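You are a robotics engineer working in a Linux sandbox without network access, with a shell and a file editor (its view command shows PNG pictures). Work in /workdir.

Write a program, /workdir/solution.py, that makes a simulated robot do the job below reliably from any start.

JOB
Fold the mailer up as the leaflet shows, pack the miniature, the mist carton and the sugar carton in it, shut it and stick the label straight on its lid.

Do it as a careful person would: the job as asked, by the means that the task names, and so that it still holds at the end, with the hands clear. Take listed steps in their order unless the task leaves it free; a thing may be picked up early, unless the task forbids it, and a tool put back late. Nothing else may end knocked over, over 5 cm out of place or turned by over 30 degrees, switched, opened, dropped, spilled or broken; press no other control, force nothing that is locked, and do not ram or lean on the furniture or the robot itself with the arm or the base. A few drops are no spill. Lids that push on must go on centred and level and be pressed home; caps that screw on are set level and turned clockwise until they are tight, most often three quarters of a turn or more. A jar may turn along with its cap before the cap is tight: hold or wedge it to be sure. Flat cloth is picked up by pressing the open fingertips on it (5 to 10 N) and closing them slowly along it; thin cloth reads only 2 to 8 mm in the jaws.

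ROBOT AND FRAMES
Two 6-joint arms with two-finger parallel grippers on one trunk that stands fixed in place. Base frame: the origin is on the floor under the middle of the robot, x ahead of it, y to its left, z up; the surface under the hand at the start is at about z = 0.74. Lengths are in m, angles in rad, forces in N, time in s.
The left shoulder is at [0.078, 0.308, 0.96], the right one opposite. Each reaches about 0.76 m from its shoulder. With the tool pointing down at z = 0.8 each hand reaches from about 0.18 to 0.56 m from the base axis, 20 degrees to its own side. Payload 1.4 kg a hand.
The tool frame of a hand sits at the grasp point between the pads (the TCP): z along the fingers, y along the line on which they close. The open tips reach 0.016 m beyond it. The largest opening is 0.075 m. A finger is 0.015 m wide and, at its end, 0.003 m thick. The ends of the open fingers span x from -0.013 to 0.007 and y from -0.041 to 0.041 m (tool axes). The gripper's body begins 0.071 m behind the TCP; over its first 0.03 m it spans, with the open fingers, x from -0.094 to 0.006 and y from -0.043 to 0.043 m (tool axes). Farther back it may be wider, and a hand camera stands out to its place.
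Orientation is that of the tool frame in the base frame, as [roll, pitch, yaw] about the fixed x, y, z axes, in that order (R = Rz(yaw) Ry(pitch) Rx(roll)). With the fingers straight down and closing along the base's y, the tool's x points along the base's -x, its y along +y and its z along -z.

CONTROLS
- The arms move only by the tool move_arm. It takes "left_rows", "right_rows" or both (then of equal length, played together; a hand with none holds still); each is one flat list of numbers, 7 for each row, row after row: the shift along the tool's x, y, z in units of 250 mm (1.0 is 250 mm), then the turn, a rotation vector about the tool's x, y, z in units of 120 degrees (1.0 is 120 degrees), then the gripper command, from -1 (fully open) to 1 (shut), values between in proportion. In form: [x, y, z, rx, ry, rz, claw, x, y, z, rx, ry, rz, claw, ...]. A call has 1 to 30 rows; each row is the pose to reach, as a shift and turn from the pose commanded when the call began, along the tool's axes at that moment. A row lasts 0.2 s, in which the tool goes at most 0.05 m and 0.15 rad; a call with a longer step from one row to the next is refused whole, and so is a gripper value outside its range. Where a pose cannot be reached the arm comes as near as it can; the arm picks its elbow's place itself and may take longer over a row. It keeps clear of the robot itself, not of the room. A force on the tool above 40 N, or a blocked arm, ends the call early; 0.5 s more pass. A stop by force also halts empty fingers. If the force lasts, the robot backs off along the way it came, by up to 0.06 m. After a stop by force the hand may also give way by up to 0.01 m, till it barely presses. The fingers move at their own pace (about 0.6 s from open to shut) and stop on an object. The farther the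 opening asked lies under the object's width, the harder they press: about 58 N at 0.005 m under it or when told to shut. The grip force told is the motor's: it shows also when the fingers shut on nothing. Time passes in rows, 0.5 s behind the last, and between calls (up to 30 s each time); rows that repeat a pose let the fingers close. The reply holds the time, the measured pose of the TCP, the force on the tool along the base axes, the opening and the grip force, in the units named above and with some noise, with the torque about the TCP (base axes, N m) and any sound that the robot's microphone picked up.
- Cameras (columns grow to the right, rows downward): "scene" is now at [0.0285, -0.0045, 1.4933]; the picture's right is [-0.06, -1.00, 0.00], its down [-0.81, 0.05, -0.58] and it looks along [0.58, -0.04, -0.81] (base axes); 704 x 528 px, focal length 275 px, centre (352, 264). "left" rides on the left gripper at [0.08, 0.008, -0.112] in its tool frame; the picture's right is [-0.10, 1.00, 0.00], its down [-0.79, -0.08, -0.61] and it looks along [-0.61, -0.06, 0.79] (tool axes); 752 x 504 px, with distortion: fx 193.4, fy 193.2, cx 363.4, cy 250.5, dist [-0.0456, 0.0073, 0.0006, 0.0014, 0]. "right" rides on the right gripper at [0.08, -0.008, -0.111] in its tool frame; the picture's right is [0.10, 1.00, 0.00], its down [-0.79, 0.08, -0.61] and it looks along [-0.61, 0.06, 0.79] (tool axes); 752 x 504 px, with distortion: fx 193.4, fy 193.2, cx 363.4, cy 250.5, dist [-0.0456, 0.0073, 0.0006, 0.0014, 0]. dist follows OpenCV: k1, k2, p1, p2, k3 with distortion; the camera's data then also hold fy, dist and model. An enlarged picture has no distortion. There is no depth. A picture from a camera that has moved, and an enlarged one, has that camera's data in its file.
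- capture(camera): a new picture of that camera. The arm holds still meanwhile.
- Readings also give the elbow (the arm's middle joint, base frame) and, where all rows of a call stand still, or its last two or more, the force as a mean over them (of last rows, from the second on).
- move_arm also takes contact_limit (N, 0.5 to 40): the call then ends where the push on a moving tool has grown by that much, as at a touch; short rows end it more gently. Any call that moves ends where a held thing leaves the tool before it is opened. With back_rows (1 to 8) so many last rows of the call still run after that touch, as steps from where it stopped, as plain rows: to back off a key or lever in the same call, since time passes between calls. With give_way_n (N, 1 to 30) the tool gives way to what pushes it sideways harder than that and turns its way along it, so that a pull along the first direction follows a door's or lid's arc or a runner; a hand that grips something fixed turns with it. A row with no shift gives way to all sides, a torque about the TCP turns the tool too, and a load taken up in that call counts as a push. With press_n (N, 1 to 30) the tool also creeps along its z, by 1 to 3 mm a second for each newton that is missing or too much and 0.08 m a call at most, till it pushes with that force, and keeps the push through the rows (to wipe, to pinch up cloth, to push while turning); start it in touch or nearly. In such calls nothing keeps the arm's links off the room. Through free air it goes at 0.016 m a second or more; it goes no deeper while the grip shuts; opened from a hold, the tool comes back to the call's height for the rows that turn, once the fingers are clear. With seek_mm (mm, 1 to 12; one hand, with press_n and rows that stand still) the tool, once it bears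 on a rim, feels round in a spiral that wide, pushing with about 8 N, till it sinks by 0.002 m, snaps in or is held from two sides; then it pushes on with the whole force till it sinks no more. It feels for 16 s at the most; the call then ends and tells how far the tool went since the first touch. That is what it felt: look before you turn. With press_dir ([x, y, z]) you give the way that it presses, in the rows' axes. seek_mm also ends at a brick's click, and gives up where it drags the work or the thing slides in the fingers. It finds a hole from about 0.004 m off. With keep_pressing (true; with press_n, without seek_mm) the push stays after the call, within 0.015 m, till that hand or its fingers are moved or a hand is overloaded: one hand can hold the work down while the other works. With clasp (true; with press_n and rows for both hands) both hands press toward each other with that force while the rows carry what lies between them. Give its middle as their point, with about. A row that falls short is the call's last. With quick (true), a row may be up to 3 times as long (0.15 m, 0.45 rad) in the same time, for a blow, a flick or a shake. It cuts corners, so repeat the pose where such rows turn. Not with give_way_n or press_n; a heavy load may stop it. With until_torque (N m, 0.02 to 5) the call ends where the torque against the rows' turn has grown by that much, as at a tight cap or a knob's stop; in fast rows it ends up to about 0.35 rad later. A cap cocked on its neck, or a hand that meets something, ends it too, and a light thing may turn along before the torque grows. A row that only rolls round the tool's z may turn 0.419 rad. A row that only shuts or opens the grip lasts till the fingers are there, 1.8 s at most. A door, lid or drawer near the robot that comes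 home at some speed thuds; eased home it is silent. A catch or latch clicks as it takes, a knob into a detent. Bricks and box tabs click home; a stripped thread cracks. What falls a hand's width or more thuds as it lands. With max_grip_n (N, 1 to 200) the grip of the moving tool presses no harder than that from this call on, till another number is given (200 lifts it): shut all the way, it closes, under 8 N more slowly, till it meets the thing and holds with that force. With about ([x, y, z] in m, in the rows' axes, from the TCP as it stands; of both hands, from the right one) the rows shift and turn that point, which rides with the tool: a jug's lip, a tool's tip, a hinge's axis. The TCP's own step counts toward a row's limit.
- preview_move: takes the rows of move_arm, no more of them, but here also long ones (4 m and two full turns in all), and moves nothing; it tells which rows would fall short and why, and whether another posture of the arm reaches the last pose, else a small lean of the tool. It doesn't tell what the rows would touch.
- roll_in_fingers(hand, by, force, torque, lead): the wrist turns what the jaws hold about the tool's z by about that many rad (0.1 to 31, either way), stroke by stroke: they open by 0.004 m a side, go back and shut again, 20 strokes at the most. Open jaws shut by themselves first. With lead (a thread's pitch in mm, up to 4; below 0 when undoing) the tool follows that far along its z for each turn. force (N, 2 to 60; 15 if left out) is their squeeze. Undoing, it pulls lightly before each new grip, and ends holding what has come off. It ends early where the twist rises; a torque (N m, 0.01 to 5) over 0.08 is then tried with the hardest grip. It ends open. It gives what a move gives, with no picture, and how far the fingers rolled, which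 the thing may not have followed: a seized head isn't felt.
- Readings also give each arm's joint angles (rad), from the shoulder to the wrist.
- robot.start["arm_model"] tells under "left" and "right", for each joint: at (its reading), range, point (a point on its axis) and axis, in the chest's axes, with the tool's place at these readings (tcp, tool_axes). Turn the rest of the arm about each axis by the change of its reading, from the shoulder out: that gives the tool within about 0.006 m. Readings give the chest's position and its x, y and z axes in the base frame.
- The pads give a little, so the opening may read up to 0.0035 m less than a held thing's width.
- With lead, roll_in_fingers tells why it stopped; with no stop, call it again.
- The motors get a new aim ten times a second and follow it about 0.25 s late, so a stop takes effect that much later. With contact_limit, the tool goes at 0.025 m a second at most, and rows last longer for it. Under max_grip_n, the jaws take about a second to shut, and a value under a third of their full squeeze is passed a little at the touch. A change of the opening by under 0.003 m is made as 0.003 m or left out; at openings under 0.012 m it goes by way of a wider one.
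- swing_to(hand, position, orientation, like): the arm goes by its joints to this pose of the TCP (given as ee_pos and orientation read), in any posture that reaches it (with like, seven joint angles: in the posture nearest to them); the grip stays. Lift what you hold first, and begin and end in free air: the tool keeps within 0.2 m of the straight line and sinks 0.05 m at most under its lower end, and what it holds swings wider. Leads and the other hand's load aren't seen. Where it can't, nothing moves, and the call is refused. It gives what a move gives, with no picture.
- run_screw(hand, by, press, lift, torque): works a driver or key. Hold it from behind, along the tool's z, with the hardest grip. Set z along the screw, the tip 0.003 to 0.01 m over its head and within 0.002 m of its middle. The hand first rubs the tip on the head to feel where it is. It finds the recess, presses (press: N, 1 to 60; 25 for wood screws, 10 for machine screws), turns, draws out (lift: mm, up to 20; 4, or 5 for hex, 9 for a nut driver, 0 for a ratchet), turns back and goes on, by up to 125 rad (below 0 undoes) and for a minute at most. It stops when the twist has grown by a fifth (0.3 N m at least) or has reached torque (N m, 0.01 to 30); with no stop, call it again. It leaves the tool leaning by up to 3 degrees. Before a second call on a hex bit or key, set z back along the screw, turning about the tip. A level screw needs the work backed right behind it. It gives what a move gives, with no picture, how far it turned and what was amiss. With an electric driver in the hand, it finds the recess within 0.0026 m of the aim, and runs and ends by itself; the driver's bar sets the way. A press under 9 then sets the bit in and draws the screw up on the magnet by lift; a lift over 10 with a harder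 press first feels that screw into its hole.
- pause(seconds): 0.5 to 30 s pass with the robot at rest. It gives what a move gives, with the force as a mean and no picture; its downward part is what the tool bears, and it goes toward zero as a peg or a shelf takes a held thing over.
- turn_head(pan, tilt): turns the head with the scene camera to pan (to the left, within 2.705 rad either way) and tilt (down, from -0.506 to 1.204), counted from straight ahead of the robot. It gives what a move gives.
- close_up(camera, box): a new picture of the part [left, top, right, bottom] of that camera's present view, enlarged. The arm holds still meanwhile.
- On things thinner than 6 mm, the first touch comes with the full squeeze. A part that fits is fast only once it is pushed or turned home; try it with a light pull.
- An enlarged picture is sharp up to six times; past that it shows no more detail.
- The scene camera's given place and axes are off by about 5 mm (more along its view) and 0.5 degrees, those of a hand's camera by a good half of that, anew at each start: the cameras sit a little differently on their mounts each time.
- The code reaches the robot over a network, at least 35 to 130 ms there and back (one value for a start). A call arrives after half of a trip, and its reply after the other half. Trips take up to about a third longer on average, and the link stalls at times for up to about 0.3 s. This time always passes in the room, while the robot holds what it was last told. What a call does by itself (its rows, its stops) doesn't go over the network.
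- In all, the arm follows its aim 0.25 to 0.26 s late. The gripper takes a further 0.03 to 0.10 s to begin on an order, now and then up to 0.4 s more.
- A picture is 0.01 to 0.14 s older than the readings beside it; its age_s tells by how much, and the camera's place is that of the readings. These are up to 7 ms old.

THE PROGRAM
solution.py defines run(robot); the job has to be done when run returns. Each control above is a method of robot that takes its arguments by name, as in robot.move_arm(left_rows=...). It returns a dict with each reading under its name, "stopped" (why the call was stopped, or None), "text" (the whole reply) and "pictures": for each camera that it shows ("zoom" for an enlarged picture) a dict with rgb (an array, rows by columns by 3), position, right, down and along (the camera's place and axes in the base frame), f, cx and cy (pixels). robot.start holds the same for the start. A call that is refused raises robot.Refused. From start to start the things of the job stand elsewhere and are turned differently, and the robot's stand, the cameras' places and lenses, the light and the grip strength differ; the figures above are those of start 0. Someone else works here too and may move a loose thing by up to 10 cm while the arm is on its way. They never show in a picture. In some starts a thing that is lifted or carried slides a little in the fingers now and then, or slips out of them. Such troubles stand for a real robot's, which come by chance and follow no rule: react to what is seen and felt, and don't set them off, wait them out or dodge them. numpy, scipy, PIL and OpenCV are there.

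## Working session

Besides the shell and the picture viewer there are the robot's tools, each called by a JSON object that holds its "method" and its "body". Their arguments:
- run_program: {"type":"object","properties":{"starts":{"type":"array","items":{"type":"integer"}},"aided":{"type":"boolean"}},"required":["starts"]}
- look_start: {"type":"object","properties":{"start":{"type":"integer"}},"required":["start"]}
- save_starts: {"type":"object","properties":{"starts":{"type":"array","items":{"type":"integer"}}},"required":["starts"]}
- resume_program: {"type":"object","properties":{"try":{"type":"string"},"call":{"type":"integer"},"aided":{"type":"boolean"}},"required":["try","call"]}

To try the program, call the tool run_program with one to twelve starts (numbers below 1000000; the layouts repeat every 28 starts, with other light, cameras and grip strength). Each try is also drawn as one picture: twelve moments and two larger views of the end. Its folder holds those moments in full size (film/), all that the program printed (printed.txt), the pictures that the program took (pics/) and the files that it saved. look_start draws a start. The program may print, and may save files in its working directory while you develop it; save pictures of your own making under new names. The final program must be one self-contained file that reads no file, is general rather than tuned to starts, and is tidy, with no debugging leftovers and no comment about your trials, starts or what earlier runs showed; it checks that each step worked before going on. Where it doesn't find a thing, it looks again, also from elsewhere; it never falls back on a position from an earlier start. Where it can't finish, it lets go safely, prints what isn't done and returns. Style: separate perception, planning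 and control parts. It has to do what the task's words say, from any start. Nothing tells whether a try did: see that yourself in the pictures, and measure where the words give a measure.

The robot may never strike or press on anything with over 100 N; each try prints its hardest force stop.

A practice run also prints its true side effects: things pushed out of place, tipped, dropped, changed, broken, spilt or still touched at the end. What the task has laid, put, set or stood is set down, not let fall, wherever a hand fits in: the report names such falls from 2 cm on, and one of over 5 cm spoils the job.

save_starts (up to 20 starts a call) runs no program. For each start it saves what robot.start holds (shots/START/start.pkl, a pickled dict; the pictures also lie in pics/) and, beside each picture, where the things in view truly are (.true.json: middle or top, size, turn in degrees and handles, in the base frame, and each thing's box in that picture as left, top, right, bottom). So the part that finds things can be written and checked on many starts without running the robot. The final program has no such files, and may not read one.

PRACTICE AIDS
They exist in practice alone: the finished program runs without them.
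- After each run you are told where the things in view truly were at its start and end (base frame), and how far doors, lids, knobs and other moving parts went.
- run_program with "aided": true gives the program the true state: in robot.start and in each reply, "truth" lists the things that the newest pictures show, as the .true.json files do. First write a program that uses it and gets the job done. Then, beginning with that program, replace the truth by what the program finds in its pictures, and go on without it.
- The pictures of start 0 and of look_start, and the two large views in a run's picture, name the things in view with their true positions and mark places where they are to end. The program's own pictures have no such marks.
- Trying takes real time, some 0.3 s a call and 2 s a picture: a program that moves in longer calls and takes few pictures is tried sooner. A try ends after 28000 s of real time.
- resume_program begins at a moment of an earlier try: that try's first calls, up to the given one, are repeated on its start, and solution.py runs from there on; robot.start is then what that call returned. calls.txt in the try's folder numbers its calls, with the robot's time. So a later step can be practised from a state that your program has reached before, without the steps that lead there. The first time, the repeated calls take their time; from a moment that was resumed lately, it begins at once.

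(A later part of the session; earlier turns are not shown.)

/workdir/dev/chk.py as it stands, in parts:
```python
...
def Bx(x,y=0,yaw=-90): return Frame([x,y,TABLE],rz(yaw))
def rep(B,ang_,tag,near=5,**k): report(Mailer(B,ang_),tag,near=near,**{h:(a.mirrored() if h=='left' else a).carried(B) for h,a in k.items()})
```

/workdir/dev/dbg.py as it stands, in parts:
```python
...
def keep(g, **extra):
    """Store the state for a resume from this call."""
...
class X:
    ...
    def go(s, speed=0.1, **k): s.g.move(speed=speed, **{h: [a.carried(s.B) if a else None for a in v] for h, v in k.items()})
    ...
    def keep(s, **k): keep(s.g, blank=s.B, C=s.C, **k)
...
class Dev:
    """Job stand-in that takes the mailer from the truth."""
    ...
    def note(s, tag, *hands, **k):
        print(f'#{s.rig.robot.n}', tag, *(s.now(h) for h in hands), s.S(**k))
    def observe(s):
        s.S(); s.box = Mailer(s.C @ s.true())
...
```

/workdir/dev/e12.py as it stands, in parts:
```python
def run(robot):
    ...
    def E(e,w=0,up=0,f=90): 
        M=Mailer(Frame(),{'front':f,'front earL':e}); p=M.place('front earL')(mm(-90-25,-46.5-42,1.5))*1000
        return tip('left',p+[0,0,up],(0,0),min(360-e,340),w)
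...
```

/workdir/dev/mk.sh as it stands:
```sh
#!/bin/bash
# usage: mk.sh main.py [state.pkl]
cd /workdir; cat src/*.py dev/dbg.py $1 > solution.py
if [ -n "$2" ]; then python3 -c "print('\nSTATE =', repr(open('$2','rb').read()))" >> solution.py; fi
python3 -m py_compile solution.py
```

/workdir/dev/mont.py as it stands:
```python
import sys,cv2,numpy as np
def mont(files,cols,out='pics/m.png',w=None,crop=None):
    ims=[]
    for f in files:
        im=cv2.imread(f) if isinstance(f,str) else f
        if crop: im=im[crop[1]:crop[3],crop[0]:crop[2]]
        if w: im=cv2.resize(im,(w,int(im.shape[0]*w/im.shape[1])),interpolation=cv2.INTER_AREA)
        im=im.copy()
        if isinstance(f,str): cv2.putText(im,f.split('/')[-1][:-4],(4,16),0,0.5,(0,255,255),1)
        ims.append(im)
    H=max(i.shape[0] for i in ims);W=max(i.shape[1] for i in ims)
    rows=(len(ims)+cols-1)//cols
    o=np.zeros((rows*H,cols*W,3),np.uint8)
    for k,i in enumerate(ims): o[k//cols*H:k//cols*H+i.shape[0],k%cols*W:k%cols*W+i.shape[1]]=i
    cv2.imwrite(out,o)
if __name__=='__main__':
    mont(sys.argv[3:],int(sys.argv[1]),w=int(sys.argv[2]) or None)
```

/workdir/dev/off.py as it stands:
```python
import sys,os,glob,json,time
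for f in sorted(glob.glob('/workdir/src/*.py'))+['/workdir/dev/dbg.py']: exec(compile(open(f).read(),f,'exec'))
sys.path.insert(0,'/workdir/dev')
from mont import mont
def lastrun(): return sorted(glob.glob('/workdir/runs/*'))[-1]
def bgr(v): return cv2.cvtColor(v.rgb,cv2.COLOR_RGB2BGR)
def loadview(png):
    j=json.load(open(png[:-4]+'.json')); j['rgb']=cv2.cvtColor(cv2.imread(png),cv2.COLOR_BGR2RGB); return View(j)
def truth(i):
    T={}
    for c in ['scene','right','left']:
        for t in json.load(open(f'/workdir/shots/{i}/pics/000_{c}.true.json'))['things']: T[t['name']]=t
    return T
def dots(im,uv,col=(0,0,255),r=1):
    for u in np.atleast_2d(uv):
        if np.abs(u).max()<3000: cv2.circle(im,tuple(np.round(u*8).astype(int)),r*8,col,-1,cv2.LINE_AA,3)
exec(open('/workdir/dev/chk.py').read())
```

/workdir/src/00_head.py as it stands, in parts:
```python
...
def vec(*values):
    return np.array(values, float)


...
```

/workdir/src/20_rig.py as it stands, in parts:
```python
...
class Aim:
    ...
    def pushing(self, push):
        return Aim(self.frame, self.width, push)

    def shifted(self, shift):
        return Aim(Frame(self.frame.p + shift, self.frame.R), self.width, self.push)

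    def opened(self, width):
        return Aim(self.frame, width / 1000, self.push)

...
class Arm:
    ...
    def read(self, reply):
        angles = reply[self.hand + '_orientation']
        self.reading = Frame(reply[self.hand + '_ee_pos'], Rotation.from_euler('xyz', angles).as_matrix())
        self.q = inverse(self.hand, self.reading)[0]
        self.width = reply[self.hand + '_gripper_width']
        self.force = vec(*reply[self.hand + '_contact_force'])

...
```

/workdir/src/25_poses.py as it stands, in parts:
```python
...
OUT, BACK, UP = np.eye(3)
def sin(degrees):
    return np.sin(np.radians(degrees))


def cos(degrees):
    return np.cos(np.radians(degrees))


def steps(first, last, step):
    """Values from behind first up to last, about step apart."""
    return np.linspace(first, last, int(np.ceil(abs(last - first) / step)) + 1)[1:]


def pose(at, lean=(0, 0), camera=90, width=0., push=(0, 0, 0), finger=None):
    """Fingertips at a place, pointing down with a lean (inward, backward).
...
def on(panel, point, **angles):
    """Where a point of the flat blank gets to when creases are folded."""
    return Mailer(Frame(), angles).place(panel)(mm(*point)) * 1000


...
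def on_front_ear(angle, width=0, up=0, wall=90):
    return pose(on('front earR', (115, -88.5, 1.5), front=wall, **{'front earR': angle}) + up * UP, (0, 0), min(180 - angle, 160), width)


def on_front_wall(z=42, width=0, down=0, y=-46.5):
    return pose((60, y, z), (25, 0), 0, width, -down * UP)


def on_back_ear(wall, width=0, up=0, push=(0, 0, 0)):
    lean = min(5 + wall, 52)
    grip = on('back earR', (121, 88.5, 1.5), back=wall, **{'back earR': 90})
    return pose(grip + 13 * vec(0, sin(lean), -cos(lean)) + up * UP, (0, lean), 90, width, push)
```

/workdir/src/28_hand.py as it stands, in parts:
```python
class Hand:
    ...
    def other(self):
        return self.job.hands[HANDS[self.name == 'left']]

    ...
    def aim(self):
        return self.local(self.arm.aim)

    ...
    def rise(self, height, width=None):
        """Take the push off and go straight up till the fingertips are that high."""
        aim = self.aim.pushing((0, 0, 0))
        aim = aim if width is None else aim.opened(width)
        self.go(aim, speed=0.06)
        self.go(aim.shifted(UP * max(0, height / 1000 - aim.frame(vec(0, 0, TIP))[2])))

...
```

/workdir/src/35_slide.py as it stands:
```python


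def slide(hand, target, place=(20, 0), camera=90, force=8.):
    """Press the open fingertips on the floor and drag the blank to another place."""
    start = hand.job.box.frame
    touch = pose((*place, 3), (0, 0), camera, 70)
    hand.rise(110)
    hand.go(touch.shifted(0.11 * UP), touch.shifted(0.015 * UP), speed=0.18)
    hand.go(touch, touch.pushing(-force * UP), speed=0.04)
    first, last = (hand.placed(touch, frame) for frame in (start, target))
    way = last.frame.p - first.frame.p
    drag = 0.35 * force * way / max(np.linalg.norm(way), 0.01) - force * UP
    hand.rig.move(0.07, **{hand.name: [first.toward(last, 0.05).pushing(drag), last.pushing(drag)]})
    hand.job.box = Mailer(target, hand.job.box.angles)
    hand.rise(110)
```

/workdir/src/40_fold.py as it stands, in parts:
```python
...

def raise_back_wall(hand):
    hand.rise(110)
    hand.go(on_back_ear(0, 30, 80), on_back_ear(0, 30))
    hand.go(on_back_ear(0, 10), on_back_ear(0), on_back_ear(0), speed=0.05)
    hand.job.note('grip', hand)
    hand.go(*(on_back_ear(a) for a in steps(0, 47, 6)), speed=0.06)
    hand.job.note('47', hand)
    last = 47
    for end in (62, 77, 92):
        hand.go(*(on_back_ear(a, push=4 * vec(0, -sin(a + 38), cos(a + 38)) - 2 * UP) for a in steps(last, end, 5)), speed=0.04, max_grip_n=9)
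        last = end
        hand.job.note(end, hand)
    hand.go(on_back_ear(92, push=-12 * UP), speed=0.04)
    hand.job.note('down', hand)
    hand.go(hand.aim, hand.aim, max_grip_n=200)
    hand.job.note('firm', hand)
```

{"method": "resume_program", "body": {"try": "039_start5", "call": 168, "aided": true}}

```text
start 5: the program ran to its end; ended at 320 s after 140 calls; force stops 0; side effects: gs box front is still touched; gs box right back ear is still touched; picture: runs/040_start5/film.png
truly, at the start (base frame, m): mailer middle [0.425, -0.045, 0.741], turned -96.0 degrees; miniature middle [0.374, 0.265, 0.75], turned -5.0 degrees; mailer inside top [0.429, -0.046, 0.743], turned -96.0 degrees; mist carton middle [0.59, 0.196, 0.748], turned -11.0 degrees; sugar carton middle [0.428, 0.373, 0.748], turned 153.0 degrees; label middle [0.407, -0.37, 0.815], turned -101.0 degrees; label feeder middle [0.456, -0.38, 0.777], turned -101.0 degrees; mailer right inner wall middle [0.405, -0.244, 0.741], turned to -0.0 degrees (shut 90.0, open 0.0); mailer right wall top middle [0.409, -0.208, 0.741], turned to -0.0 degrees (shut 90.0, open 0.0); mailer right front ear middle [0.336, -0.147, 0.741], turned to -0.0 degrees (shut 90.0, open 0.0); mailer right outer wall middle [0.412, -0.172, 0.741], turned to -0.0 degrees (shut 90.0, open 0.0); mailer right back ear middle [0.492, -0.163, 0.741], turned to 0.0 degrees (shut 90.0, open 0.0)
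truly, at the end (base frame, m): mailer middle [0.399, -0.016, 0.741], turned -105.0 degrees; miniature middle [0.374, 0.265, 0.75], turned -5.0 degrees; mailer inside top [0.403, -0.017, 0.743], turned -105.0 degrees; mist carton middle [0.59, 0.196, 0.748], turned -11.0 degrees; sugar carton middle [0.428, 0.373, 0.748], turned 153.0 degrees; label middle [0.407, -0.37, 0.815], turned -101.0 degrees; mailer right back ear middle [0.425, -0.117, 0.779], turned to 87.4 degrees (shut 90.0, open 0.0); mailer left front ear middle [0.399, 0.077, 0.773], turned to 89.3 degrees (shut 90.0, open 0.0); mailer front wall middle [0.356, -0.004, 0.775], turned to 92.0 degrees (shut 90.0, open 0.0); mailer right front ear middle [0.352, -0.096, 0.773], turned to 92.2 degrees (shut 90.0, open 0.0); mailer right outer wall middle [0.366, -0.139, 0.742], turned to 0.6 degrees (shut 90.0, open 0.0); mailer right lid wing middle [0.485, -0.149, 0.827], turned to 1.2 degrees (shut 90.0, open 0.0); mailer left outer wall middle [0.433, 0.106, 0.742], turned to 0.5 degrees (shut 90.0, open 0.0); mailer back wall middle [0.465, -0.034, 0.767], turned to 50.0 degrees (shut 90.0, open 0.0); mailer left back ear middle [0.472, 0.054, 0.779], turned to 98.0 degrees (shut 90.0, open 0.0); mailer right wall top middle [0.357, -0.174, 0.742], turned to 0.3 degrees (shut 90.0, open 0.0)
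truly, parts that move: mailer right inner wall turns from 90 (shut) to 0 (open) degrees: -0 at the start, -0 to -0 on the way, -0 at the end; mailer right wall top turns from 90 (shut) to 0 (open) degrees: -0 at the start, -0 to 0.3 on the way, 0.3 at the end; mailer right front ear turns from 90 (shut) to 0 (open) degrees: -0 at the start, -25.1 to 157.7 on the way, 92.2 at the end; mailer right outer wall turns from 90 (shut) to 0 (open) degrees: -0 at the start, -0 to 1.4 on the way, 0.6 at the end; mailer right back ear turns from 90 (shut) to 0 (open) degrees: 0 at the start, 0 to 164.3 on the way, 87.4 at the end; mailer front wall turns from 90 (shut) to 0 (open) degrees: 0 at the start, 0 to 145.5 on the way, 92 at the end; mailer back wall turns from 90 (shut) to 0 (open) degrees: -0 at the start, -0 to 50 on the way, 50 at the end; mailer left outer wall turns from 90 (shut) to 0 (open) degrees: -0 at the start, -5.1 to 0.6 on the way, 0.5 at the end
#189 grip L(112,-45,41 e -2,-7,-2 L 1,0,2 w3) fw=91 lfe=21 rfe=-12 |box -0,-5,3 2 t1
#192 162 L(71,-37,41 e 5,2,-2 L -1,-0,3 w4) fw=85 lbe=98 lfe=150 rfe=-12 |box -0,1,2 -1 t0
#196 free L(93,-23,113 e 3,-1,-0 L 0,0,5 w25) fw=87 lbe=98 lfe=89 rfe=-12 |box -0,3,1 -2 t0
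kept 198
#228 lifted R(103,74,23 e -2,-2,-5 L -4,-0,2 w41) fw=87 lbe=98 lfe=89 rbe=29 |box 0,0,1 -0 t0
#231 90 R(78,74,43 e 6,-2,8 L -4,0,-4 w41) fw=87 lbe=98 lfe=89 rbe=76 |box 0,0,1 -0 t0
#234 168 R(40,73,19 e -2,-3,-1 L -0,-0,-1 w40) fw=87 lbe=98 lfe=89 rbe=164 |box 0,0,1 -0 t0
#242 free R(79,76,97 e 2,0,-3 L 1,-0,4 w40) fw=86 lbe=98 lfe=89 rbe=95 rfe=-12 |box 0,0,1 -0 t0
kept 244
#260 grip R(115,-39,42 e 2,-1,-2 L 1,0,1 w2) fw=90 lbe=98 lfe=89 rfe=21 |box 0,-1,2 -0 t1
#263 162 R(63,-39,41 e -3,0,-3 L 0,-0,1 w2) fw=88 lbe=98 lfe=89 rbe=95 rfe=158 |box 0,-1,2 -0 t0
#267 free R(91,-20,115 e 1,1,1 L 0,0,3 w25) fw=87 lbe=98 lfe=89 rbe=95 rfe=92 |box 0,-1,1 -0 t0
kept 269
#280 held L(61,-47,37 e 1,-3,-5 L 0,-0,-10 w2) fw=90 lbe=98 lfe=89 rfe=92 |box 0,0,2 -0 t0
kept 281
#289 grip R(89,87,16 e -1,-3,-4 L 0,-0,-2 w2) fw=90 lfe=89 rbe=90 rfe=92 |box 0,0,1 -0 t0
#292 47 R(89,63,45 e -1,-0,-0 L 1,-4,5 w2) bw=44 fw=93 lbe=98 lfe=89 rbe=89 rfe=92 |box 0,-1,4 -1 t3
#295 62 R(94,48,42 e 4,-1,-3 L 1,-8,2 w3) bw=45 fw=93 lbe=98 lfe=89 rbe=88 rfe=92 |box 2,-8,3 -4 t2
#298 77 R(96,42,42 e 6,6,1 L 0,-10,2 w3) bw=47 fw=93 lbe=98 lfe=89 rbe=88 rfe=92 |box 4,-11,3 -5 t2
#301 92 R(96,34,40 e 6,10,6 L -0,-9,-1 w3) bw=50 fw=92 lbe=98 lfe=89 rbe=87 rfe=92 |box 3,-15,2 -6 t0
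#304 down R(98,33,37 e 8,8,3 L -0,-6,-7 w3) bw=50 fw=92 lbe=98 lfe=89 rbe=87 rfe=92 |box 3,-15,1 -6 t0
#307 firm R(97,33,37 e 7,8,3 L -0,-6,-7 w2) bw=50 fw=92 lbe=98 lfe=89 rbe=87 rfe=92 |box 3,-16,1 -6 t0
kept 308
```

```bash
cd /workdir && python3 - <<'E'
s=open('src/25_poses.py').read()
i=s.index('def on_back_ear')
s=s[:i]+'''def on_back_ear(wall, lean, width=0, up=0, down=0):
    grip = on('back earR', (121, 88.5, 1.5), back=wall, **{'back earR': 90})
    return pose(grip + 13 * vec(0, sin(lean), -cos(lean)) + up * UP, (0, lean), 90, width, -down * UP)
'''
open('src/25_poses.py','w').write(s)
s=open('src/40_fold.py').read()
i=s.index('def raise_back_wall')
s=s[:i]+'''def raise_back_wall(hand):
    hand.rise(110)
    hand.go(on_back_ear(0, 0, 30, 80), on_back_ear(0, 0, 30))
    wall = 0
    for turn in (60, 58, None):
        hand.go(on_back_ear(wall, 0, 12), on_back_ear(wall, 0), on_back_ear(wall, 0), speed=0.05)
        hand.job.note('grip', hand)
        hand.go(*(on_back_ear(wall + a, a) for a in steps(0, turn or 94 - wall, 6)), speed=0.08)
        hand.job.note('turned', hand)
        if turn:
            hand.rig.robot.pause(seconds=4)
            rest = 0.6 * (wall + turn - 11)
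            hand.go(*(on_back_ear(wall + a, a) for a in steps(turn, rest - wall, 8)), on_back_ear(rest, rest - wall, 14), on_back_ear(rest, 0, 14))
            wall = rest
            hand.job.note(f'rest {rest}', hand)
    hand.go(hand.aim.pushing(-12 * UP), speed=0.04)
    hand.job.note('down', hand)
'''
open('src/40_fold.py','w').write(s)
E
cat > dev/f3.py <<'E'

def run(robot):
    j = Dev(robot); L, R = j.L, j.R
    raise_back_wall(R); j.keep()
    L.rise(110, 40); j.note('L off', R); j.observe(); j.keep()
E
dev/mk.sh dev/f3.py runs/040_start5/state281.pkl
```

```text
(no output)
```

{"method": "resume_program", "body": {"try": "040_start5", "call": 281, "aided": true}}

```text
start 5: the program ran to its end; ended at 349 s after 42 calls; force stops 0; side effects: gs box right back ear is still touched; gs box right front ear is still touched; picture: runs/041_start5/film.png
truly, at the start (base frame, m): mailer middle [0.425, -0.045, 0.741], turned -96.0 degrees; miniature middle [0.374, 0.265, 0.75], turned -5.0 degrees; mailer inside top [0.429, -0.046, 0.743], turned -96.0 degrees; mist carton middle [0.59, 0.196, 0.748], turned -11.0 degrees; sugar carton middle [0.428, 0.373, 0.748], turned 153.0 degrees; label middle [0.407, -0.37, 0.815], turned -101.0 degrees; label feeder middle [0.456, -0.38, 0.777], turned -101.0 degrees; mailer right inner wall middle [0.405, -0.244, 0.741], turned to -0.0 degrees (shut 90.0, open 0.0); mailer right wall top middle [0.409, -0.208, 0.741], turned to -0.0 degrees (shut 90.0, open 0.0); mailer right front ear middle [0.336, -0.147, 0.741], turned to -0.0 degrees (shut 90.0, open 0.0); mailer right outer wall middle [0.412, -0.172, 0.741], turned to -0.0 degrees (shut 90.0, open 0.0); mailer right back ear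 middle [0.492, -0.163, 0.741], turned to 0.0 degrees (shut 90.0, open 0.0)
truly, at the end (base frame, m): mailer middle [0.412, -0.014, 0.742], turned -99.0 degrees; miniature middle [0.374, 0.265, 0.75], turned -5.0 degrees; mailer inside top [0.416, -0.015, 0.743], turned -99.0 degrees; mist carton middle [0.59, 0.196, 0.748], turned -11.0 degrees; sugar carton middle [0.428, 0.373, 0.748], turned 153.0 degrees; label middle [0.407, -0.37, 0.815], turned -101.0 degrees; mailer right back ear middle [0.424, -0.107, 0.774], turned to 89.0 degrees (shut 90.0, open 0.0); mailer right front ear middle [0.373, -0.098, 0.773], turned to 92.7 degrees (shut 90.0, open 0.0); mailer right outer wall middle [0.392, -0.14, 0.742], turned to 0.2 degrees (shut 90.0, open 0.0); mailer right lid wing middle [0.441, -0.127, 0.853], turned to 1.2 degrees (shut 90.0, open 0.0); mailer right wall top middle [0.386, -0.176, 0.742], turned to 0.3 degrees (shut 90.0, open 0.0); mailer left front ear middle [0.401, 0.08, 0.773], turned to 84.7 degrees (shut 90.0, open 0.0); mailer left lid wing middle [0.475, 0.083, 0.853], turned to 0.7 degrees (shut 90.0, open 0.0); mailer back wall middle [0.458, -0.021, 0.776], turned to 90.1 degrees (shut 90.0, open 0.0); mailer front wall middle [0.366, -0.007, 0.775], turned to 91.0 degrees (shut 90.0, open 0.0); mailer lid middle [0.458, -0.022, 0.854], turned to -1.4 degrees (shut 90.0, open 0.0)
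truly, parts that move: mailer right inner wall turns from 90 (shut) to 0 (open) degrees: -0 at the start, -0 to -0 on the way, -0 at the end; mailer right wall top turns from 90 (shut) to 0 (open) degrees: -0 at the start, -0 to 0.3 on the way, 0.3 at the end; mailer right front ear turns from 90 (shut) to 0 (open) degrees: -0 at the start, -11.6 to 157.7 on the way, 92.7 at the end; mailer right outer wall turns from 90 (shut) to 0 (open) degrees: -0 at the start, -0 to 0.6 on the way, 0.2 at the end; mailer right back ear turns from 90 (shut) to 0 (open) degrees: 0 at the start, 0 to 164.3 on the way, 89 at the end; mailer back wall turns from 90 (shut) to 0 (open) degrees: 0 at the start, -0.1 to 90.1 on the way, 90.1 at the end; mailer front wall turns from 90 (shut) to 0 (open) degrees: 86.4 at the start, 84.4 to 93.1 on the way, 91 at the end; mailer left front ear turns from 90 (shut) to 0 (open) degrees: -7.4 at the start, -7.4 to 150.3 on the way, 84.7 at the end
#290 grip R(89,85,15 e -1,-4,-4 L 0,-0,-1 w2) fw=90 lfe=89 rbe=90 rfe=92 |box 0,0,2 -0 t0
#293 turned R(90,51,46 e -0,-1,-1 L 1,-3,2 w2) bw=57 fw=93 lbe=98 lfe=89 rbe=88 rfe=92 |box 0,-2,4 -1 t3
#297 rest 29.4 R(90,66,37 e -0,-2,1 L 0,-0,1 w14) bw=26 fw=90 lbe=98 lfe=89 rbe=89 rfe=92 |box 0,-1,2 -1 t0
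#300 grip R(90,68,36 e -0,-0,0 L 0,-0,-0 w2) bw=26 fw=90 lbe=98 lfe=89 rbe=89 rfe=92 |box 0,-1,2 -1 t0
#303 turned R(89,28,38 e -1,-1,0 L 0,-1,1 w2) bw=84 fw=90 lbe=98 lfe=89 rbe=89 rfe=92 |box 0,-1,1 -1 t0
#307 rest 45.84 R(90,53,40 e 0,-0,0 L 0,-0,0 w14) bw=42 fw=90 lbe=98 lfe=89 rbe=89 rfe=92 |box 0,-1,1 -1 t0
#310 grip R(90,53,40 e -0,-0,-0 L 0,-0,0 w2) bw=42 fw=90 lbe=98 lfe=89 rbe=88 rfe=92 |box 0,-1,2 -1 t0
#313 turned R(89,22,35 e -1,-1,3 L 0,-0,2 w2) bw=89 fw=92 lbe=98 lfe=89 rbe=89 rfe=92 |box 0,-1,3 -1 t1
#316 down R(89,18,30 e -1,-5,-2 L 1,-1,-10 w2) bw=90 fw=91 lbe=98 lfe=89 rbe=89 rfe=92 |box 0,-1,2 -1 t0
kept 317
#321 L off R(88,17,30 e -2,-5,-3 L 1,-1,-9 w2) bw=90 fw=91 lfe=85 rbe=89 rfe=93 |box -1,-3,2 -0 t0
kept 323
```

```bash
cd /workdir
for r in 034 035 036 037; do echo "## $r"; awk '/^def run/{f=1} f&&!/^STATE/' runs/${r}_start5/solution.py | cut -c1-260 | tail -n +3; done; cut -c1-150 runs/034_start5/printed.txt;  cut -c1-150 runs/035_start5/printed.txt
```

```text
## 034
    x = X(robot); g = x.g; L=g.arms['left']; R=g.arms['right']
    x.go(0.06,right=[tip('right',(-45,-46.5,38),(15,0),180,18),W(40,18),W(40,0)]); g.robot.pause(seconds=0.5); x.sync(); print('held',x.now('right'),x.S())
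    x.go(0.06,right=[W(40+35)])
    def U(X,z,l=50): return tip('left',(X,-20,z),(l,0),270)
    x.go(left=[U(-250,40),U(-250,8)]); x.go(0.05,left=[U(-215,8)])
    x.go(0.05,left=[U(-212,30)],right=[W(40),W(40,0,12)]); print('down',x.now('left'),x.now('right'),x.S())
    for a in (45,70,90):
        x.go(0.08,left=[up(b) for b in np.linspace(a-24,a,4)]); print(a,x.now('left'),x.S())
    x.keep()
    B=(1,0,0)
    for b,w,l in ((0,0,(30,15)),(25,0,(25,20)),(50,0,(20,20)),(75,0,(10,20)),(90,0,(0,20)),(90,75,(0,20)),(105,70,(0,20)),(120,62,(0,20)),(135,52,(0,20)),(150,40,(0,20)),(165,26,(0,20)),(178,14,(0,20)),(180,0,(0,20))):
        A=Bf(b,w,l,F=1.2)
        if w==0 and b==180: A=tip('left',(-89.9,-15,24),l,270,0)
        x.go(0.05,left=[A]); print(b,x.now('left',B),x.S())
        if (b,w)==(90,75): x.keep()
    x.go(0.08,left=[tip('left',(-89.9,-15,24),l,270,30),tip('left',(-89.9,-45,110),l,270,30)]); print('free',x.S())
    x.go(0.08,right=[W(40),W(40,50,0,-55),W(110,50,0,-55)]); print('free',x.S(at=(-40,0,30),size=0.25))
    x.keep()

## 035
    x.sync()
    x.go(0.06,right=[W(40,0,12)]); print('held',x.now('right'),x.S())
    B=(1,0,0); l=(0,20)
    for b,w,dz in ((105,70,0),(120,62,-2),(135,52,-4),(150,40,-6),(165,26,-8),(172,20,-10),(180,14,-12),(180,9,-14)):
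        A=Bf(b,w,l,F=1.2).shifted(mm(0,0,dz))
        x.go(0.05,left=[A]); print(b,x.now('left',B),x.S())
    x.keep()
    for f in (0,10,20):
        x.go(0.05,left=[tip('left',(-89.9,-15,11),l,270,0,push=(0,0,-f))]); print(f,x.now('left',B),x.S())
    x.go(0.08,left=[tip('left',(-89.9,-15,14),l,270,0),tip('left',(-89.9,-15,14),l,270,24)]); print('open',x.S(at=(-40,0,30),size=0.25))
    x.keep()

## 036
    x.sync()
    x.go(0.06,right=[W(40,0,12)])
    B=(1,0,0); l=(0,20)
    for b,w,dz in ((105,70,0),(120,62,-2),(135,52,-4),(150,40,-6),(160,30,-8),(165,26,-8),(168,23,-8),(172,20,-10)):
        A=Bf(b,w,l,F=1.2).shifted(mm(0,0,dz))
        try: x.go(0.05,left=[A])
        except Trouble as e: print(g.reply['text'][:900])
        if b>150: print(b,x.now('left',B),x.S(at=(-80,0,30),size=0.2))
    x.keep()
    g.robot.pause(seconds=2)
    x.go(0.08,left=[tip('left',(-89.9,-15,18),l,270,36)]); print('open',x.now('left',B),x.S(at=(-80,0,30),size=0.2))
    g.hand_view('right')
    x.keep()

## 037
    B=(1,0,0); l=(0,20)
    def C(w,z=16,X=-89.9,push=(0,0,0),l=l): return tip('left',(X,-15,z),l,270,w,push=push)
    def T(tag,*a): x.tgo(0.04,left=list(a)); print(tag,x.now('left',B),x.S(at=(-80,0,30),size=0.2))
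    T('w14',C(14,16,push=(-1,0,0)))
    T('w11',C(11,14,push=(-1,0,0)))
    T('push',C(13,14,push=(-4,0,0)))
    T('push down',C(13,8,push=(-4,0,-3)))
    T('shut',C(0,10))
    T('press',C(0,10,push=(0,0,-20)))
    T('tilt in',C(0,12,l=(-8,20),X=-88.5))
    T('tilt out',C(0,12,l=(8,20),X=-91.5))
    T('back',C(0,12))
    T('open',C(24,12))
    x.keep()

held r(64,-53,39.2 L 0.3,-0.6,2.6 w3) fw=80 lfe=91 rbe=1 rfe=-14 |box 0,0,2 -0 t0
down l(-212,-24,28.7 L 0.9,-0.1,0.3 w0) r(64,-51,36.6 L -1.1,0.8,-15.3 w3) fw=80 lfe=91 liw=7 low=13 lwt=7 rbe=1 rfe=-14 |box -0,4,2 1 t0
45 l(-180,-17,75.0 L 1.8,0.2,-1.1 w0) fw=80 lfe=91 liw=11 low=33 lwt=12 rbe=1 rfe=-14 |box -0,5,2 -0 t0
70 l(-141,-16,102.8 L 2.4,0.9,-2.2 w0) fw=80 lfe=91 liw=7 low=61 lwt=8 rbe=1 rfe=-14 |box -0,5,2 -0 t0
90 l(-100,-16,112.7 L 0.7,0.7,0.1 w0) fw=80 lfe=91 liw=5 low=84 lwt=6 rbe=1 rfe=-14 |box -0,5,2 -0 t0
kept 233
0 l(-94,-15,121.8 L 0.0,-0.5,1.7 w0) fw=80 lfe=91 liw=5 low=86 lwt=6 rbe=1 rfe=-14 |box -0,5,2 -0 t0
25 l(-76,-16,117.3 L 1.4,0.3,-1.5 w0) fw=80 lfe=103 liw=9 low=92 lwt=10 rbe=1 rfe=-14 |box -0,5,2 -0 t0
50 l(-59,-17,106.6 L 1.9,1.0,-3.9 w0) fw=80 lfe=107 liw=14 low=93 lwt=28 rbe=1 rfe=-14 |box -0,5,2 -0 t0
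75 l(-47,-17,89.7 L 0.5,0.2,-2.7 w0) fw=80 lfe=106 liw=14 low=93 lwt=54 rbe=1 rfe=-14 |box -0,5,2 -0 t0
90 l(-44,-16,77.7 L -0.2,0.2,-1.8 w0) fw=80 lfe=105 liw=13 low=93 lwt=70 rfe=-14 |box -0,5,2 -0 t0
90 l(-41,-17,76.6 L -0.3,0.4,-0.7 w75) fw=80 lfe=93 liw=10 low=80 lwt=87 rfe=-14 |box -0,5,2 -0 t0
kept 251
105 l(-41,-17,68.9 L 0.2,1.5,-6.1 w70) fw=80 lfe=97 liw=19 low=81 lwt=84 rbe=1 rfe=-14 |box -0,5,2 -0 t0
120 l(-44,-16,58.6 L -0.4,1.4,-5.9 w62) fw=80 lfe=101 liw=53 low=84 lwt=61 rfe=-14 |box -0,5,2 -0 t0
135 l(-52,-16,40.4 L -0.6,0.9,-4.0 w52) fw=80 lfe=88 liw=64 low=87 lwt=71 rfe=-14 |box -0,5,2 -0 t0
150 l(-63,-18,30.7 L -0.8,0.8,-3.6 w40) fw=80 lfe=89 liw=68 low=89 lwt=84 rfe=-14 |box -0,5,2 -0 t0
165 l(-73,-17,26.8 L -0.5,1.4,-4.9 w26) fw=80 lfe=89 liw=77 low=89 lwt=88 rfe=-14 |box -0,5,2 -0 t0
178 l(-79,-17,26.4 L -1.1,1.8,-4.7 w15) fw=80 lfe=91 liw=98 low=90 lwt=73 rfe=-14 |box -0,5,1 -0 t0
180 l(-84,-17,26.5 L 0.3,1.3,-4.1 w8) fw=80 lfe=89 liw=111 low=90 lwt=69 rfe=-14 |box -0,5,1 -0 t0
free fw=80 lfe=88 liw=59 low=52 lwt=47 rbe=1 rfe=-14 |box -0,5,2 -0 t0
free fw=78 lfe=88 liw=59 low=52 lwt=47 rfe=-14 |box -0,5,2 -0 t0
kept 278
held r(65,-48,37.4 L -0.1,-0.3,-11.1 w3) fw=90 lfe=93 liw=10 low=80 lwt=87 rbe=1 rfe=-14 |box 0,0,2 -0 t0
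105 l(-44,-22,67.2 L -0.0,1.8,-4.0 w70) fw=90 lfe=94 liw=18 low=78 lwt=88 rbe=1 rfe=-14 |box 0,0,1 -0 t0
120 l(-47,-20,56.4 L 0.1,2.4,-7.4 w62) fw=90 lfe=94 liw=57 low=80 lwt=62 rbe=1 rfe=-14 |box 0,0,1 -0 t0
135 l(-52,-20,35.0 L -1.1,1.0,-3.5 w52) fw=90 lfe=89 liw=66 low=87 lwt=74 rfe=-14 |box 0,0,2 -0 t0
150 l(-64,-20,25.2 L -0.9,1.3,-3.9 w40) fw=90 lfe=89 liw=66 low=89 lwt=89 rfe=-14 |box 0,0,1 -0 t0
165 l(-70,-19,19.2 L -1.3,1.3,-4.3 w26) fw=90 lfe=89 liw=71 low=89 lwt=92 rfe=-14 |box 0,0,2 -0 t0
Traceback (most recent call last):
  File "solution.py", line 789, in run
    x.go(0.05,left=[A]); print(b,x.now('left',B),x.S())
    ~~~~^^^^^^^^^^^^^^^
  File "solution.py", line 748, in go
    def go(s, speed=0.1, **k): s.g.move(speed=speed, **{h: [a.carried(s.B) if a else None for a in v] for h, v in k.items()})
                               ~~~~~~~~^^^^^^^^^^^^^^^^^^^^^^^^^^^^^^^^^^^^^^^^^^^^^^^^^^^^^^^^^^^^^^^^^^^^^^^^^^^^^^^^^^^^^^
  File "solution.py", line 538, in move
    self.play(paths, options or {})
    ~~~~~~~~~^^^^^^^^^^^^^^^^^^^^^^
  File "solution.py", line 555, in play
    raise Trouble(f"a move was stopped ({self.reply['stopped']})")
<run_path>.Trouble: a move was stopped (stopped in row 1 (left hand): the held thing left the tool; the commanded pose is now the measured one)
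```

```bash
cd /workdir && python3 - <<'E'
s=open('src/25_poses.py').read()
s=s.replace("return pose((60, y, z), (25, 0), 0, width, -down * UP)","return pose((55, y, z), (25, 0), 0, width, -down * UP)")
s+='''

def against_lid(angle, clear=0):
    return pose(on('lid', (60, 190, 7 + clear), back=90, lid=angle), (25, 25 - angle / 3), 0, push=(clear == 0) * 2 * vec(0, cos(angle), sin(angle)))


def under_side(x, z):
    return pose((x, -15, z), (50, 0))


def behind_side(angle):
    """Shut fingertips behind the side's flat strip, which stands at that angle."""
    return pose(on('outerR', (205, -15, -3.5), outerR=angle), (np.interp(angle, (30, 90), (50, 30)), np.interp(angle, (0, 90), (0, 15))),
                push=vec(-sin(angle), 0, cos(angle)))


def over_side(angle, width=0, lower=0):
    """The inner fingertip on the inner wall, which is rolled over by that angle."""
    place = on('innerR', (212, -15, -1.5), outerR=90, topR=angle / 2, innerR=angle / 2) - lower * UP
    lean = np.interp(angle, (0, 50, 90), (30, 20, 0)), np.interp(angle, (0, 25), (15, 20))
    return pose(place, lean, 90, width, 1.2 * vec(-cos(angle), 0, -sin(angle)), -OUT)


def astride_side(width, z=14, push=(0, 0, 0), y=-15):
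    return pose((90, y, z), (0, 20), 90, width, push)
'''
open('src/25_poses.py','w').write(s)
s=open('src/40_fold.py').read()
s+='''

def bend_lid_back(hand):
    hand.rise(120)
    hand.go(against_lid(0, 25).opened(0), against_lid(0, 4))
    hand.go(*(against_lid(a) for a in steps(0, -50, 8)), speed=0.08)
    hand.job.note('lid back', hand)
    hand.rig.robot.pause(seconds=3)
    hand.go(*(against_lid(a, 5) for a in steps(-50, -10, 10)), against_lid(0, 25))
    hand.job.note('lid free', hand)


def roll_side(hand):
    holder, held = hand.other, hand.other.aim
    hand.go(under_side(220, 140), under_side(255, 50))
    holder.go(held.pushing((0, 0, 0)), held.pushing((0, 0, 0)).shifted(0.05 * UP), speed=0.06)
    hand.job.note('raised', holder)
    hand.go(under_side(255, 8))
    hand.go(under_side(215, 8), under_side(212, 30), speed=0.05)
    hand.job.note('under', hand)
    holder.go(held.pushing((0, 0, 0)), held, speed=0.06)
    hand.job.note('down', hand, holder)
    hand.go(*(behind_side(a) for a in steps(15, 60, 8)), speed=0.08)
    hand.job.note('60', hand)
    hand.go(*(behind_side(a) for a in steps(60, 90, 8)), speed=0.08)
    hand.job.note('90', hand)
    hand.go(*(over_side(a) for a in (0, 25, 50, 75, 90)), speed=0.05)
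    hand.job.note('over', hand)
    hand.job.keep()
    for angle, width, lower in ((90, 75, 0), (105, 70, 0), (120, 62, 2), (135, 52, 4), (150, 40, 6), (160, 30, 8), (168, 23, 8)):
        hand.job.tgo(hand, over_side(angle, width, lower), speed=0.05)
        hand.job.note(angle, hand)
    for aim in (astride_side(14, 16, OUT), astride_side(13, 14, 4 * OUT), astride_side(13, 8, (4, 0, -3))):
        hand.job.tgo(hand, aim, speed=0.04)
        hand.job.note('home', hand, holder)
'''
open('src/40_fold.py','w').write(s)
E
cat >> dev/dbg.py <<'E'
    def tgo(s, hand, *a, **k):
        try: hand.go(*a, **k)
        except Trouble as e: print('   !!', str(e)[20:90])
E
cat > /tmp/t.py <<'E'
exec(open('/workdir/dev/off.py').read())
B=Bx(0.412,-0.014,-99)
A={'back earL':90,'front':90,'front earL':90,'back earR':90,'front earR':90,'back':90}
H=on_back_ear(92,52,down=12)
for a in (0,-25,-50): rep(B,{**A,'lid':a},f'lid {a}',left=against_lid(a),right=H)
A['lid']=-22
rep(B,A,'under',left=under_side(255,8))
for a in (20,60,90): rep(B,{**A,'outerL':a},f'up {a}',left=behind_side(a))
for a,w in ((25,0),(90,0),(90,75),(135,52),(168,23)): rep(B,{**A,'outerL':90,'topL':a/2,'innerL':a/2},f'over {a}',left=over_side(a,w,0 if a<100 else 6),right=H)
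rep(B,{**A,'outerL':90,'topL':90,'innerL':90},'astride',left=astride_side(13,8))
E
python3 /tmp/t.py
```

```text
lid 0 | l room 0.88 tbl 154 | r room 0.72 tbl 24 PLAT 39 front earR:-1 back earR:-1 | gap 17 cmd 46
lid -25 | l room 0.85 tbl 148 | r room 0.72 tbl 24 PLAT 39 front earR:-1 back earR:-1 | gap 24 cmd 40
lid -50 | l room 0.81 tbl 129 | r room 0.72 tbl 24 PLAT 39 front earR:-1 back earR:-1 | gap 37 cmd 39
under | l room 0.41 tbl 15
up 20 | l room 0.64 tbl 42 innerL:-1
up 60 | l room 0.84 tbl 104 innerL:2
up 90 | l room 1.01 tbl 123
over 25 | l room 1.10 tbl 127 | r room 0.72 tbl 24 PLAT 39 front earR:-1 back earR:-1 | gap 86 cmd 90
over 90 | l room 0.94 tbl 89 | r room 0.72 tbl 24 PLAT 39 front earR:-1 back earR:-1 | gap 28 cmd 23
over 90 | l room 1.00 tbl 89 | r room 0.72 tbl 24 PLAT 39 front earR:-1 back earR:-1 | gap 62 cmd 52
over 135 | l room 1.13 tbl 49 | r room 0.72 tbl 24 PLAT 39 front earR:-1 back earR:-1 | gap 55 cmd 72
over 168 | l room 1.19 tbl 33 outerL:4 topL:4 innerL:1 | r room 0.72 tbl 24 PLAT 39 front earR:-1 back earR:-1 | gap 62 cmd 78
astride | l room 1.20 tbl 21 front:3 front earL:5 back earL:5 outerL:2 topL:1 innerL:1
```

```bash
cd /workdir && sed -i "s/(25, 25 - angle \/ 3), 0, push/(40, 25 - angle \/ 3), 0, push/; s/np.interp(angle, (0, 50, 90), (30, 20, 0))/np.interp(angle, (0, 50, 90), (30, 20, 0 if width else 10))/" src/25_poses.py && python3 /tmp/t.py | cut -c1-200 | sed 's/r room.*back earR:-1//' && cat > dev/f4.py <<'E'

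def run(robot):
    j = Dev(robot); L, R = j.L, j.R
    bend_lid_back(L); j.observe(); j.keep()
    roll_side(L); j.keep()
E
dev/mk.sh dev/f4.py runs/041_start5/state323.pkl
```

```text
lid 0 | l room 0.81 tbl 151 lid:4 flap:5 |  | gap 38 cmd 70
lid -25 | l room 0.78 tbl 146 |  | gap 45 cmd 65
lid -50 | l room 0.76 tbl 127 |  | gap 59 cmd 61
under | l room 0.41 tbl 15
up 20 | l room 0.64 tbl 42 innerL:-1
up 60 | l room 0.84 tbl 104 innerL:2
up 90 | l room 1.01 tbl 123
over 25 | l room 1.10 tbl 127 |  | gap 86 cmd 90
over 90 | l room 1.08 tbl 88 |  | gap 45 cmd 42
over 90 | l room 1.00 tbl 89 |  | gap 62 cmd 52
over 135 | l room 1.13 tbl 49 |  | gap 55 cmd 72
over 168 | l room 1.19 tbl 33 outerL:4 topL:4 innerL:1 |  | gap 62 cmd 78
astride | l room 1.20 tbl 21 front:3 front earL:5 back earL:5 outerL:2 topL:1 innerL:1
```

{"method": "resume_program", "body": {"try": "041_start5", "call": 323, "aided": true}}

```text
start 5: the program crashed; ended at 360 s after 15 calls; force stops 0; side effects: gs box right back ear is still touched; picture: runs/042_start5/film.png
truly, at the start (base frame, m): mailer middle [0.425, -0.045, 0.741], turned -96.0 degrees; miniature middle [0.374, 0.265, 0.75], turned -5.0 degrees; mailer inside top [0.429, -0.046, 0.743], turned -96.0 degrees; mist carton middle [0.59, 0.196, 0.748], turned -11.0 degrees; sugar carton middle [0.428, 0.373, 0.748], turned 153.0 degrees; label middle [0.407, -0.37, 0.815], turned -101.0 degrees; label feeder middle [0.456, -0.38, 0.777], turned -101.0 degrees; mailer right inner wall middle [0.405, -0.244, 0.741], turned to -0.0 degrees (shut 90.0, open 0.0); mailer right wall top middle [0.409, -0.208, 0.741], turned to -0.0 degrees (shut 90.0, open 0.0); mailer right front ear middle [0.336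, -0.147, 0.741], turned to -0.0 degrees (shut 90.0, open 0.0); mailer right outer wall middle [0.412, -0.172, 0.741], turned to -0.0 degrees (shut 90.0, open 0.0); mailer right back ear middle [0.492, -0.163, 0.741], turned to 0.0 degrees (shut 90.0, open 0.0)
truly, at the end (base frame, m): mailer middle [0.435, -0.013, 0.741], turned -113.0 degrees; miniature middle [0.374, 0.265, 0.75], turned -5.0 degrees; mailer inside top [0.439, -0.015, 0.743], turned -113.0 degrees; mist carton middle [0.613, 0.194, 0.748], turned -5.0 degrees; sugar carton middle [0.428, 0.373, 0.748], turned 153.0 degrees; label middle [0.407, -0.37, 0.815], turned -101.0 degrees; mailer right back ear middle [0.423, -0.111, 0.774], turned to 75.7 degrees (shut 90.0, open 0.0); mailer right front ear middle [0.374, -0.085, 0.774], turned to 87.9 degrees (shut 90.0, open 0.0); mailer right outer wall middle [0.385, -0.13, 0.742], turned to 0.0 degrees (shut 90.0, open 0.0); mailer right lid wing middle [0.442, -0.131, 0.852], turned to 1.2 degrees (shut 90.0, open 0.0); mailer right wall top middle [0.371, -0.164, 0.742], turned to 0.3 degrees (shut 90.0, open 0.0); mailer back wall middle [0.478, -0.031, 0.775], turned to 89.4 degrees (shut 90.0, open 0.0); mailer left lid wing middle [0.525, 0.064, 0.852], turned to 0.7 degrees (shut 90.0, open 0.0); mailer right inner wall middle [0.357, -0.197, 0.742], turned to -0.0 degrees (shut 90.0, open 0.0); mailer lid middle [0.484, -0.034, 0.853], turned to -7.0 degrees (shut 90.0, open 0.0); mailer front wall middle [0.391, 0.006, 0.775], turned to 86.7 degrees (shut 90.0, open 0.0)
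truly, parts that move: mailer right inner wall turns from 90 (shut) to 0 (open) degrees: -0 at the start, -0 to -0 on the way, -0 at the end; mailer right wall top turns from 90 (shut) to 0 (open) degrees: -0 at the start, -0 to 0.3 on the way, 0.3 at the end; mailer right front ear turns from 90 (shut) to 0 (open) degrees: -0 at the start, -0 to 92.8 on the way, 87.9 at the end; mailer right outer wall turns from 90 (shut) to 0 (open) degrees: -0 at the start, -0 to 0.2 on the way, 0 at the end; mailer right back ear turns from 90 (shut) to 0 (open) degrees: 0 at the start, 0 to 94.5 on the way, 75.7 at the end; mailer left front ear turns from 90 (shut) to 0 (open) degrees: 89.3 at the start, 84.7 to 89.3 on the way, 84.7 at the end; mailer front wall turns from 90 (shut) to 0 (open) degrees: 90.5 at the start, 86.7 to 93.1 on the way, 86.7 at the end; mailer left outer wall turns from 90 (shut) to 0 (open) degrees: 0 at the start, 0 to 0.6 on the way, 0.4 at the end
#332 lid back L(66,92,107 e 6,-9,-15 L -2,6,-5 w0) bw=89 l=-10 lbe=98 lfe=85 rbe=76 rfe=88 |box -5,23,2 -14 t0
#336 lid free L(62,13,143 e 2,-3,-2 L -0,-1,0 w0) bw=89 fw=87 l=-7 rbe=76 rfe=88 |box -5,23,1 -14 t0
kept 338
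Traceback (most recent call last):
  File "solution.py", line 1108, in run
    roll_side(L); j.keep()
    ~~~~~~~~~^^^
  File "solution.py", line 923, in roll_side
    hand.go(under_side(220, 140), under_side(255, 50))
    ~~~~~~~^^^^^^^^^^^^^^^^^^^^^^^^^^^^^^^^^^^^^^^^^^^
  File "solution.py", line 741, in go
    self.rig.move(speed, options, **{self.name: [self.placed(aim) for aim in aims]})
    ~~~~~~~~~~~~~^^^^^^^^^^^^^^^^^^^^^^^^^^^^^^^^^^^^^^^^^^^^^^^^^^^^^^^^^^^^^^^^^^^
  File "solution.py", line 544, in move
    raise Trouble(f'the {hand} hand cannot reach {np.round(path[np.argmin(rooms)].frame.p, 3)}')
<run_path>.Trouble: the left hand cannot reach [0.525 0.234 0.8  ]
```

```bash
cd /workdir && python3 - <<'E'
s=open('src/25_poses.py').read()
i=s.index('def against_lid'); k=s.index('def under_side')
s=s[:i]+'''def against_lid(angle, clear=0):
    return pose(on('flap', (10, 245, 6 + clear), back=90, lid=angle), (45, 15 - angle / 3), 20, push=(clear == 0) * vec(0, cos(angle), sin(angle)))


'''+s[k:]
open('src/25_poses.py','w').write(s)
s=open('src/40_fold.py').read()
s=s.replace("hand.go(hand.aim.pushing(-12 * UP), speed=0.04)","hand.go(hand.aim.pushing(-20 * UP), speed=0.04)")
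s=s.replace("    hand.rise(120)\n    hand.go(against_lid(0, 25).opened(0), against_lid(0, 4))","    hand.rise(200)\n    hand.go(against_lid(0, 30), against_lid(0, 4))")
open('src/40_fold.py','w').write(s)
E
python3 /tmp/t.py | head -3 | sed 's/r room.*back earR:-1//' && cat > dev/f4.py <<'E'

def run(robot):
    j = Dev(robot); L, R = j.L, j.R
    R.go(R.aim.pushing(-20*UP))
    bend_lid_back(L); j.observe(); j.keep()
    roll_side(L); j.keep()
E
dev/mk.sh dev/f4.py runs/041_start5/state323.pkl
```

```text
lid 0 | l room 0.83 tbl 204 flap:-1 |  | gap 71 cmd 91
lid -25 | l room 0.93 tbl 190 |  | gap 90 cmd 121
lid -50 | l room 1.03 tbl 150 |  | gap 103 cmd 126
```

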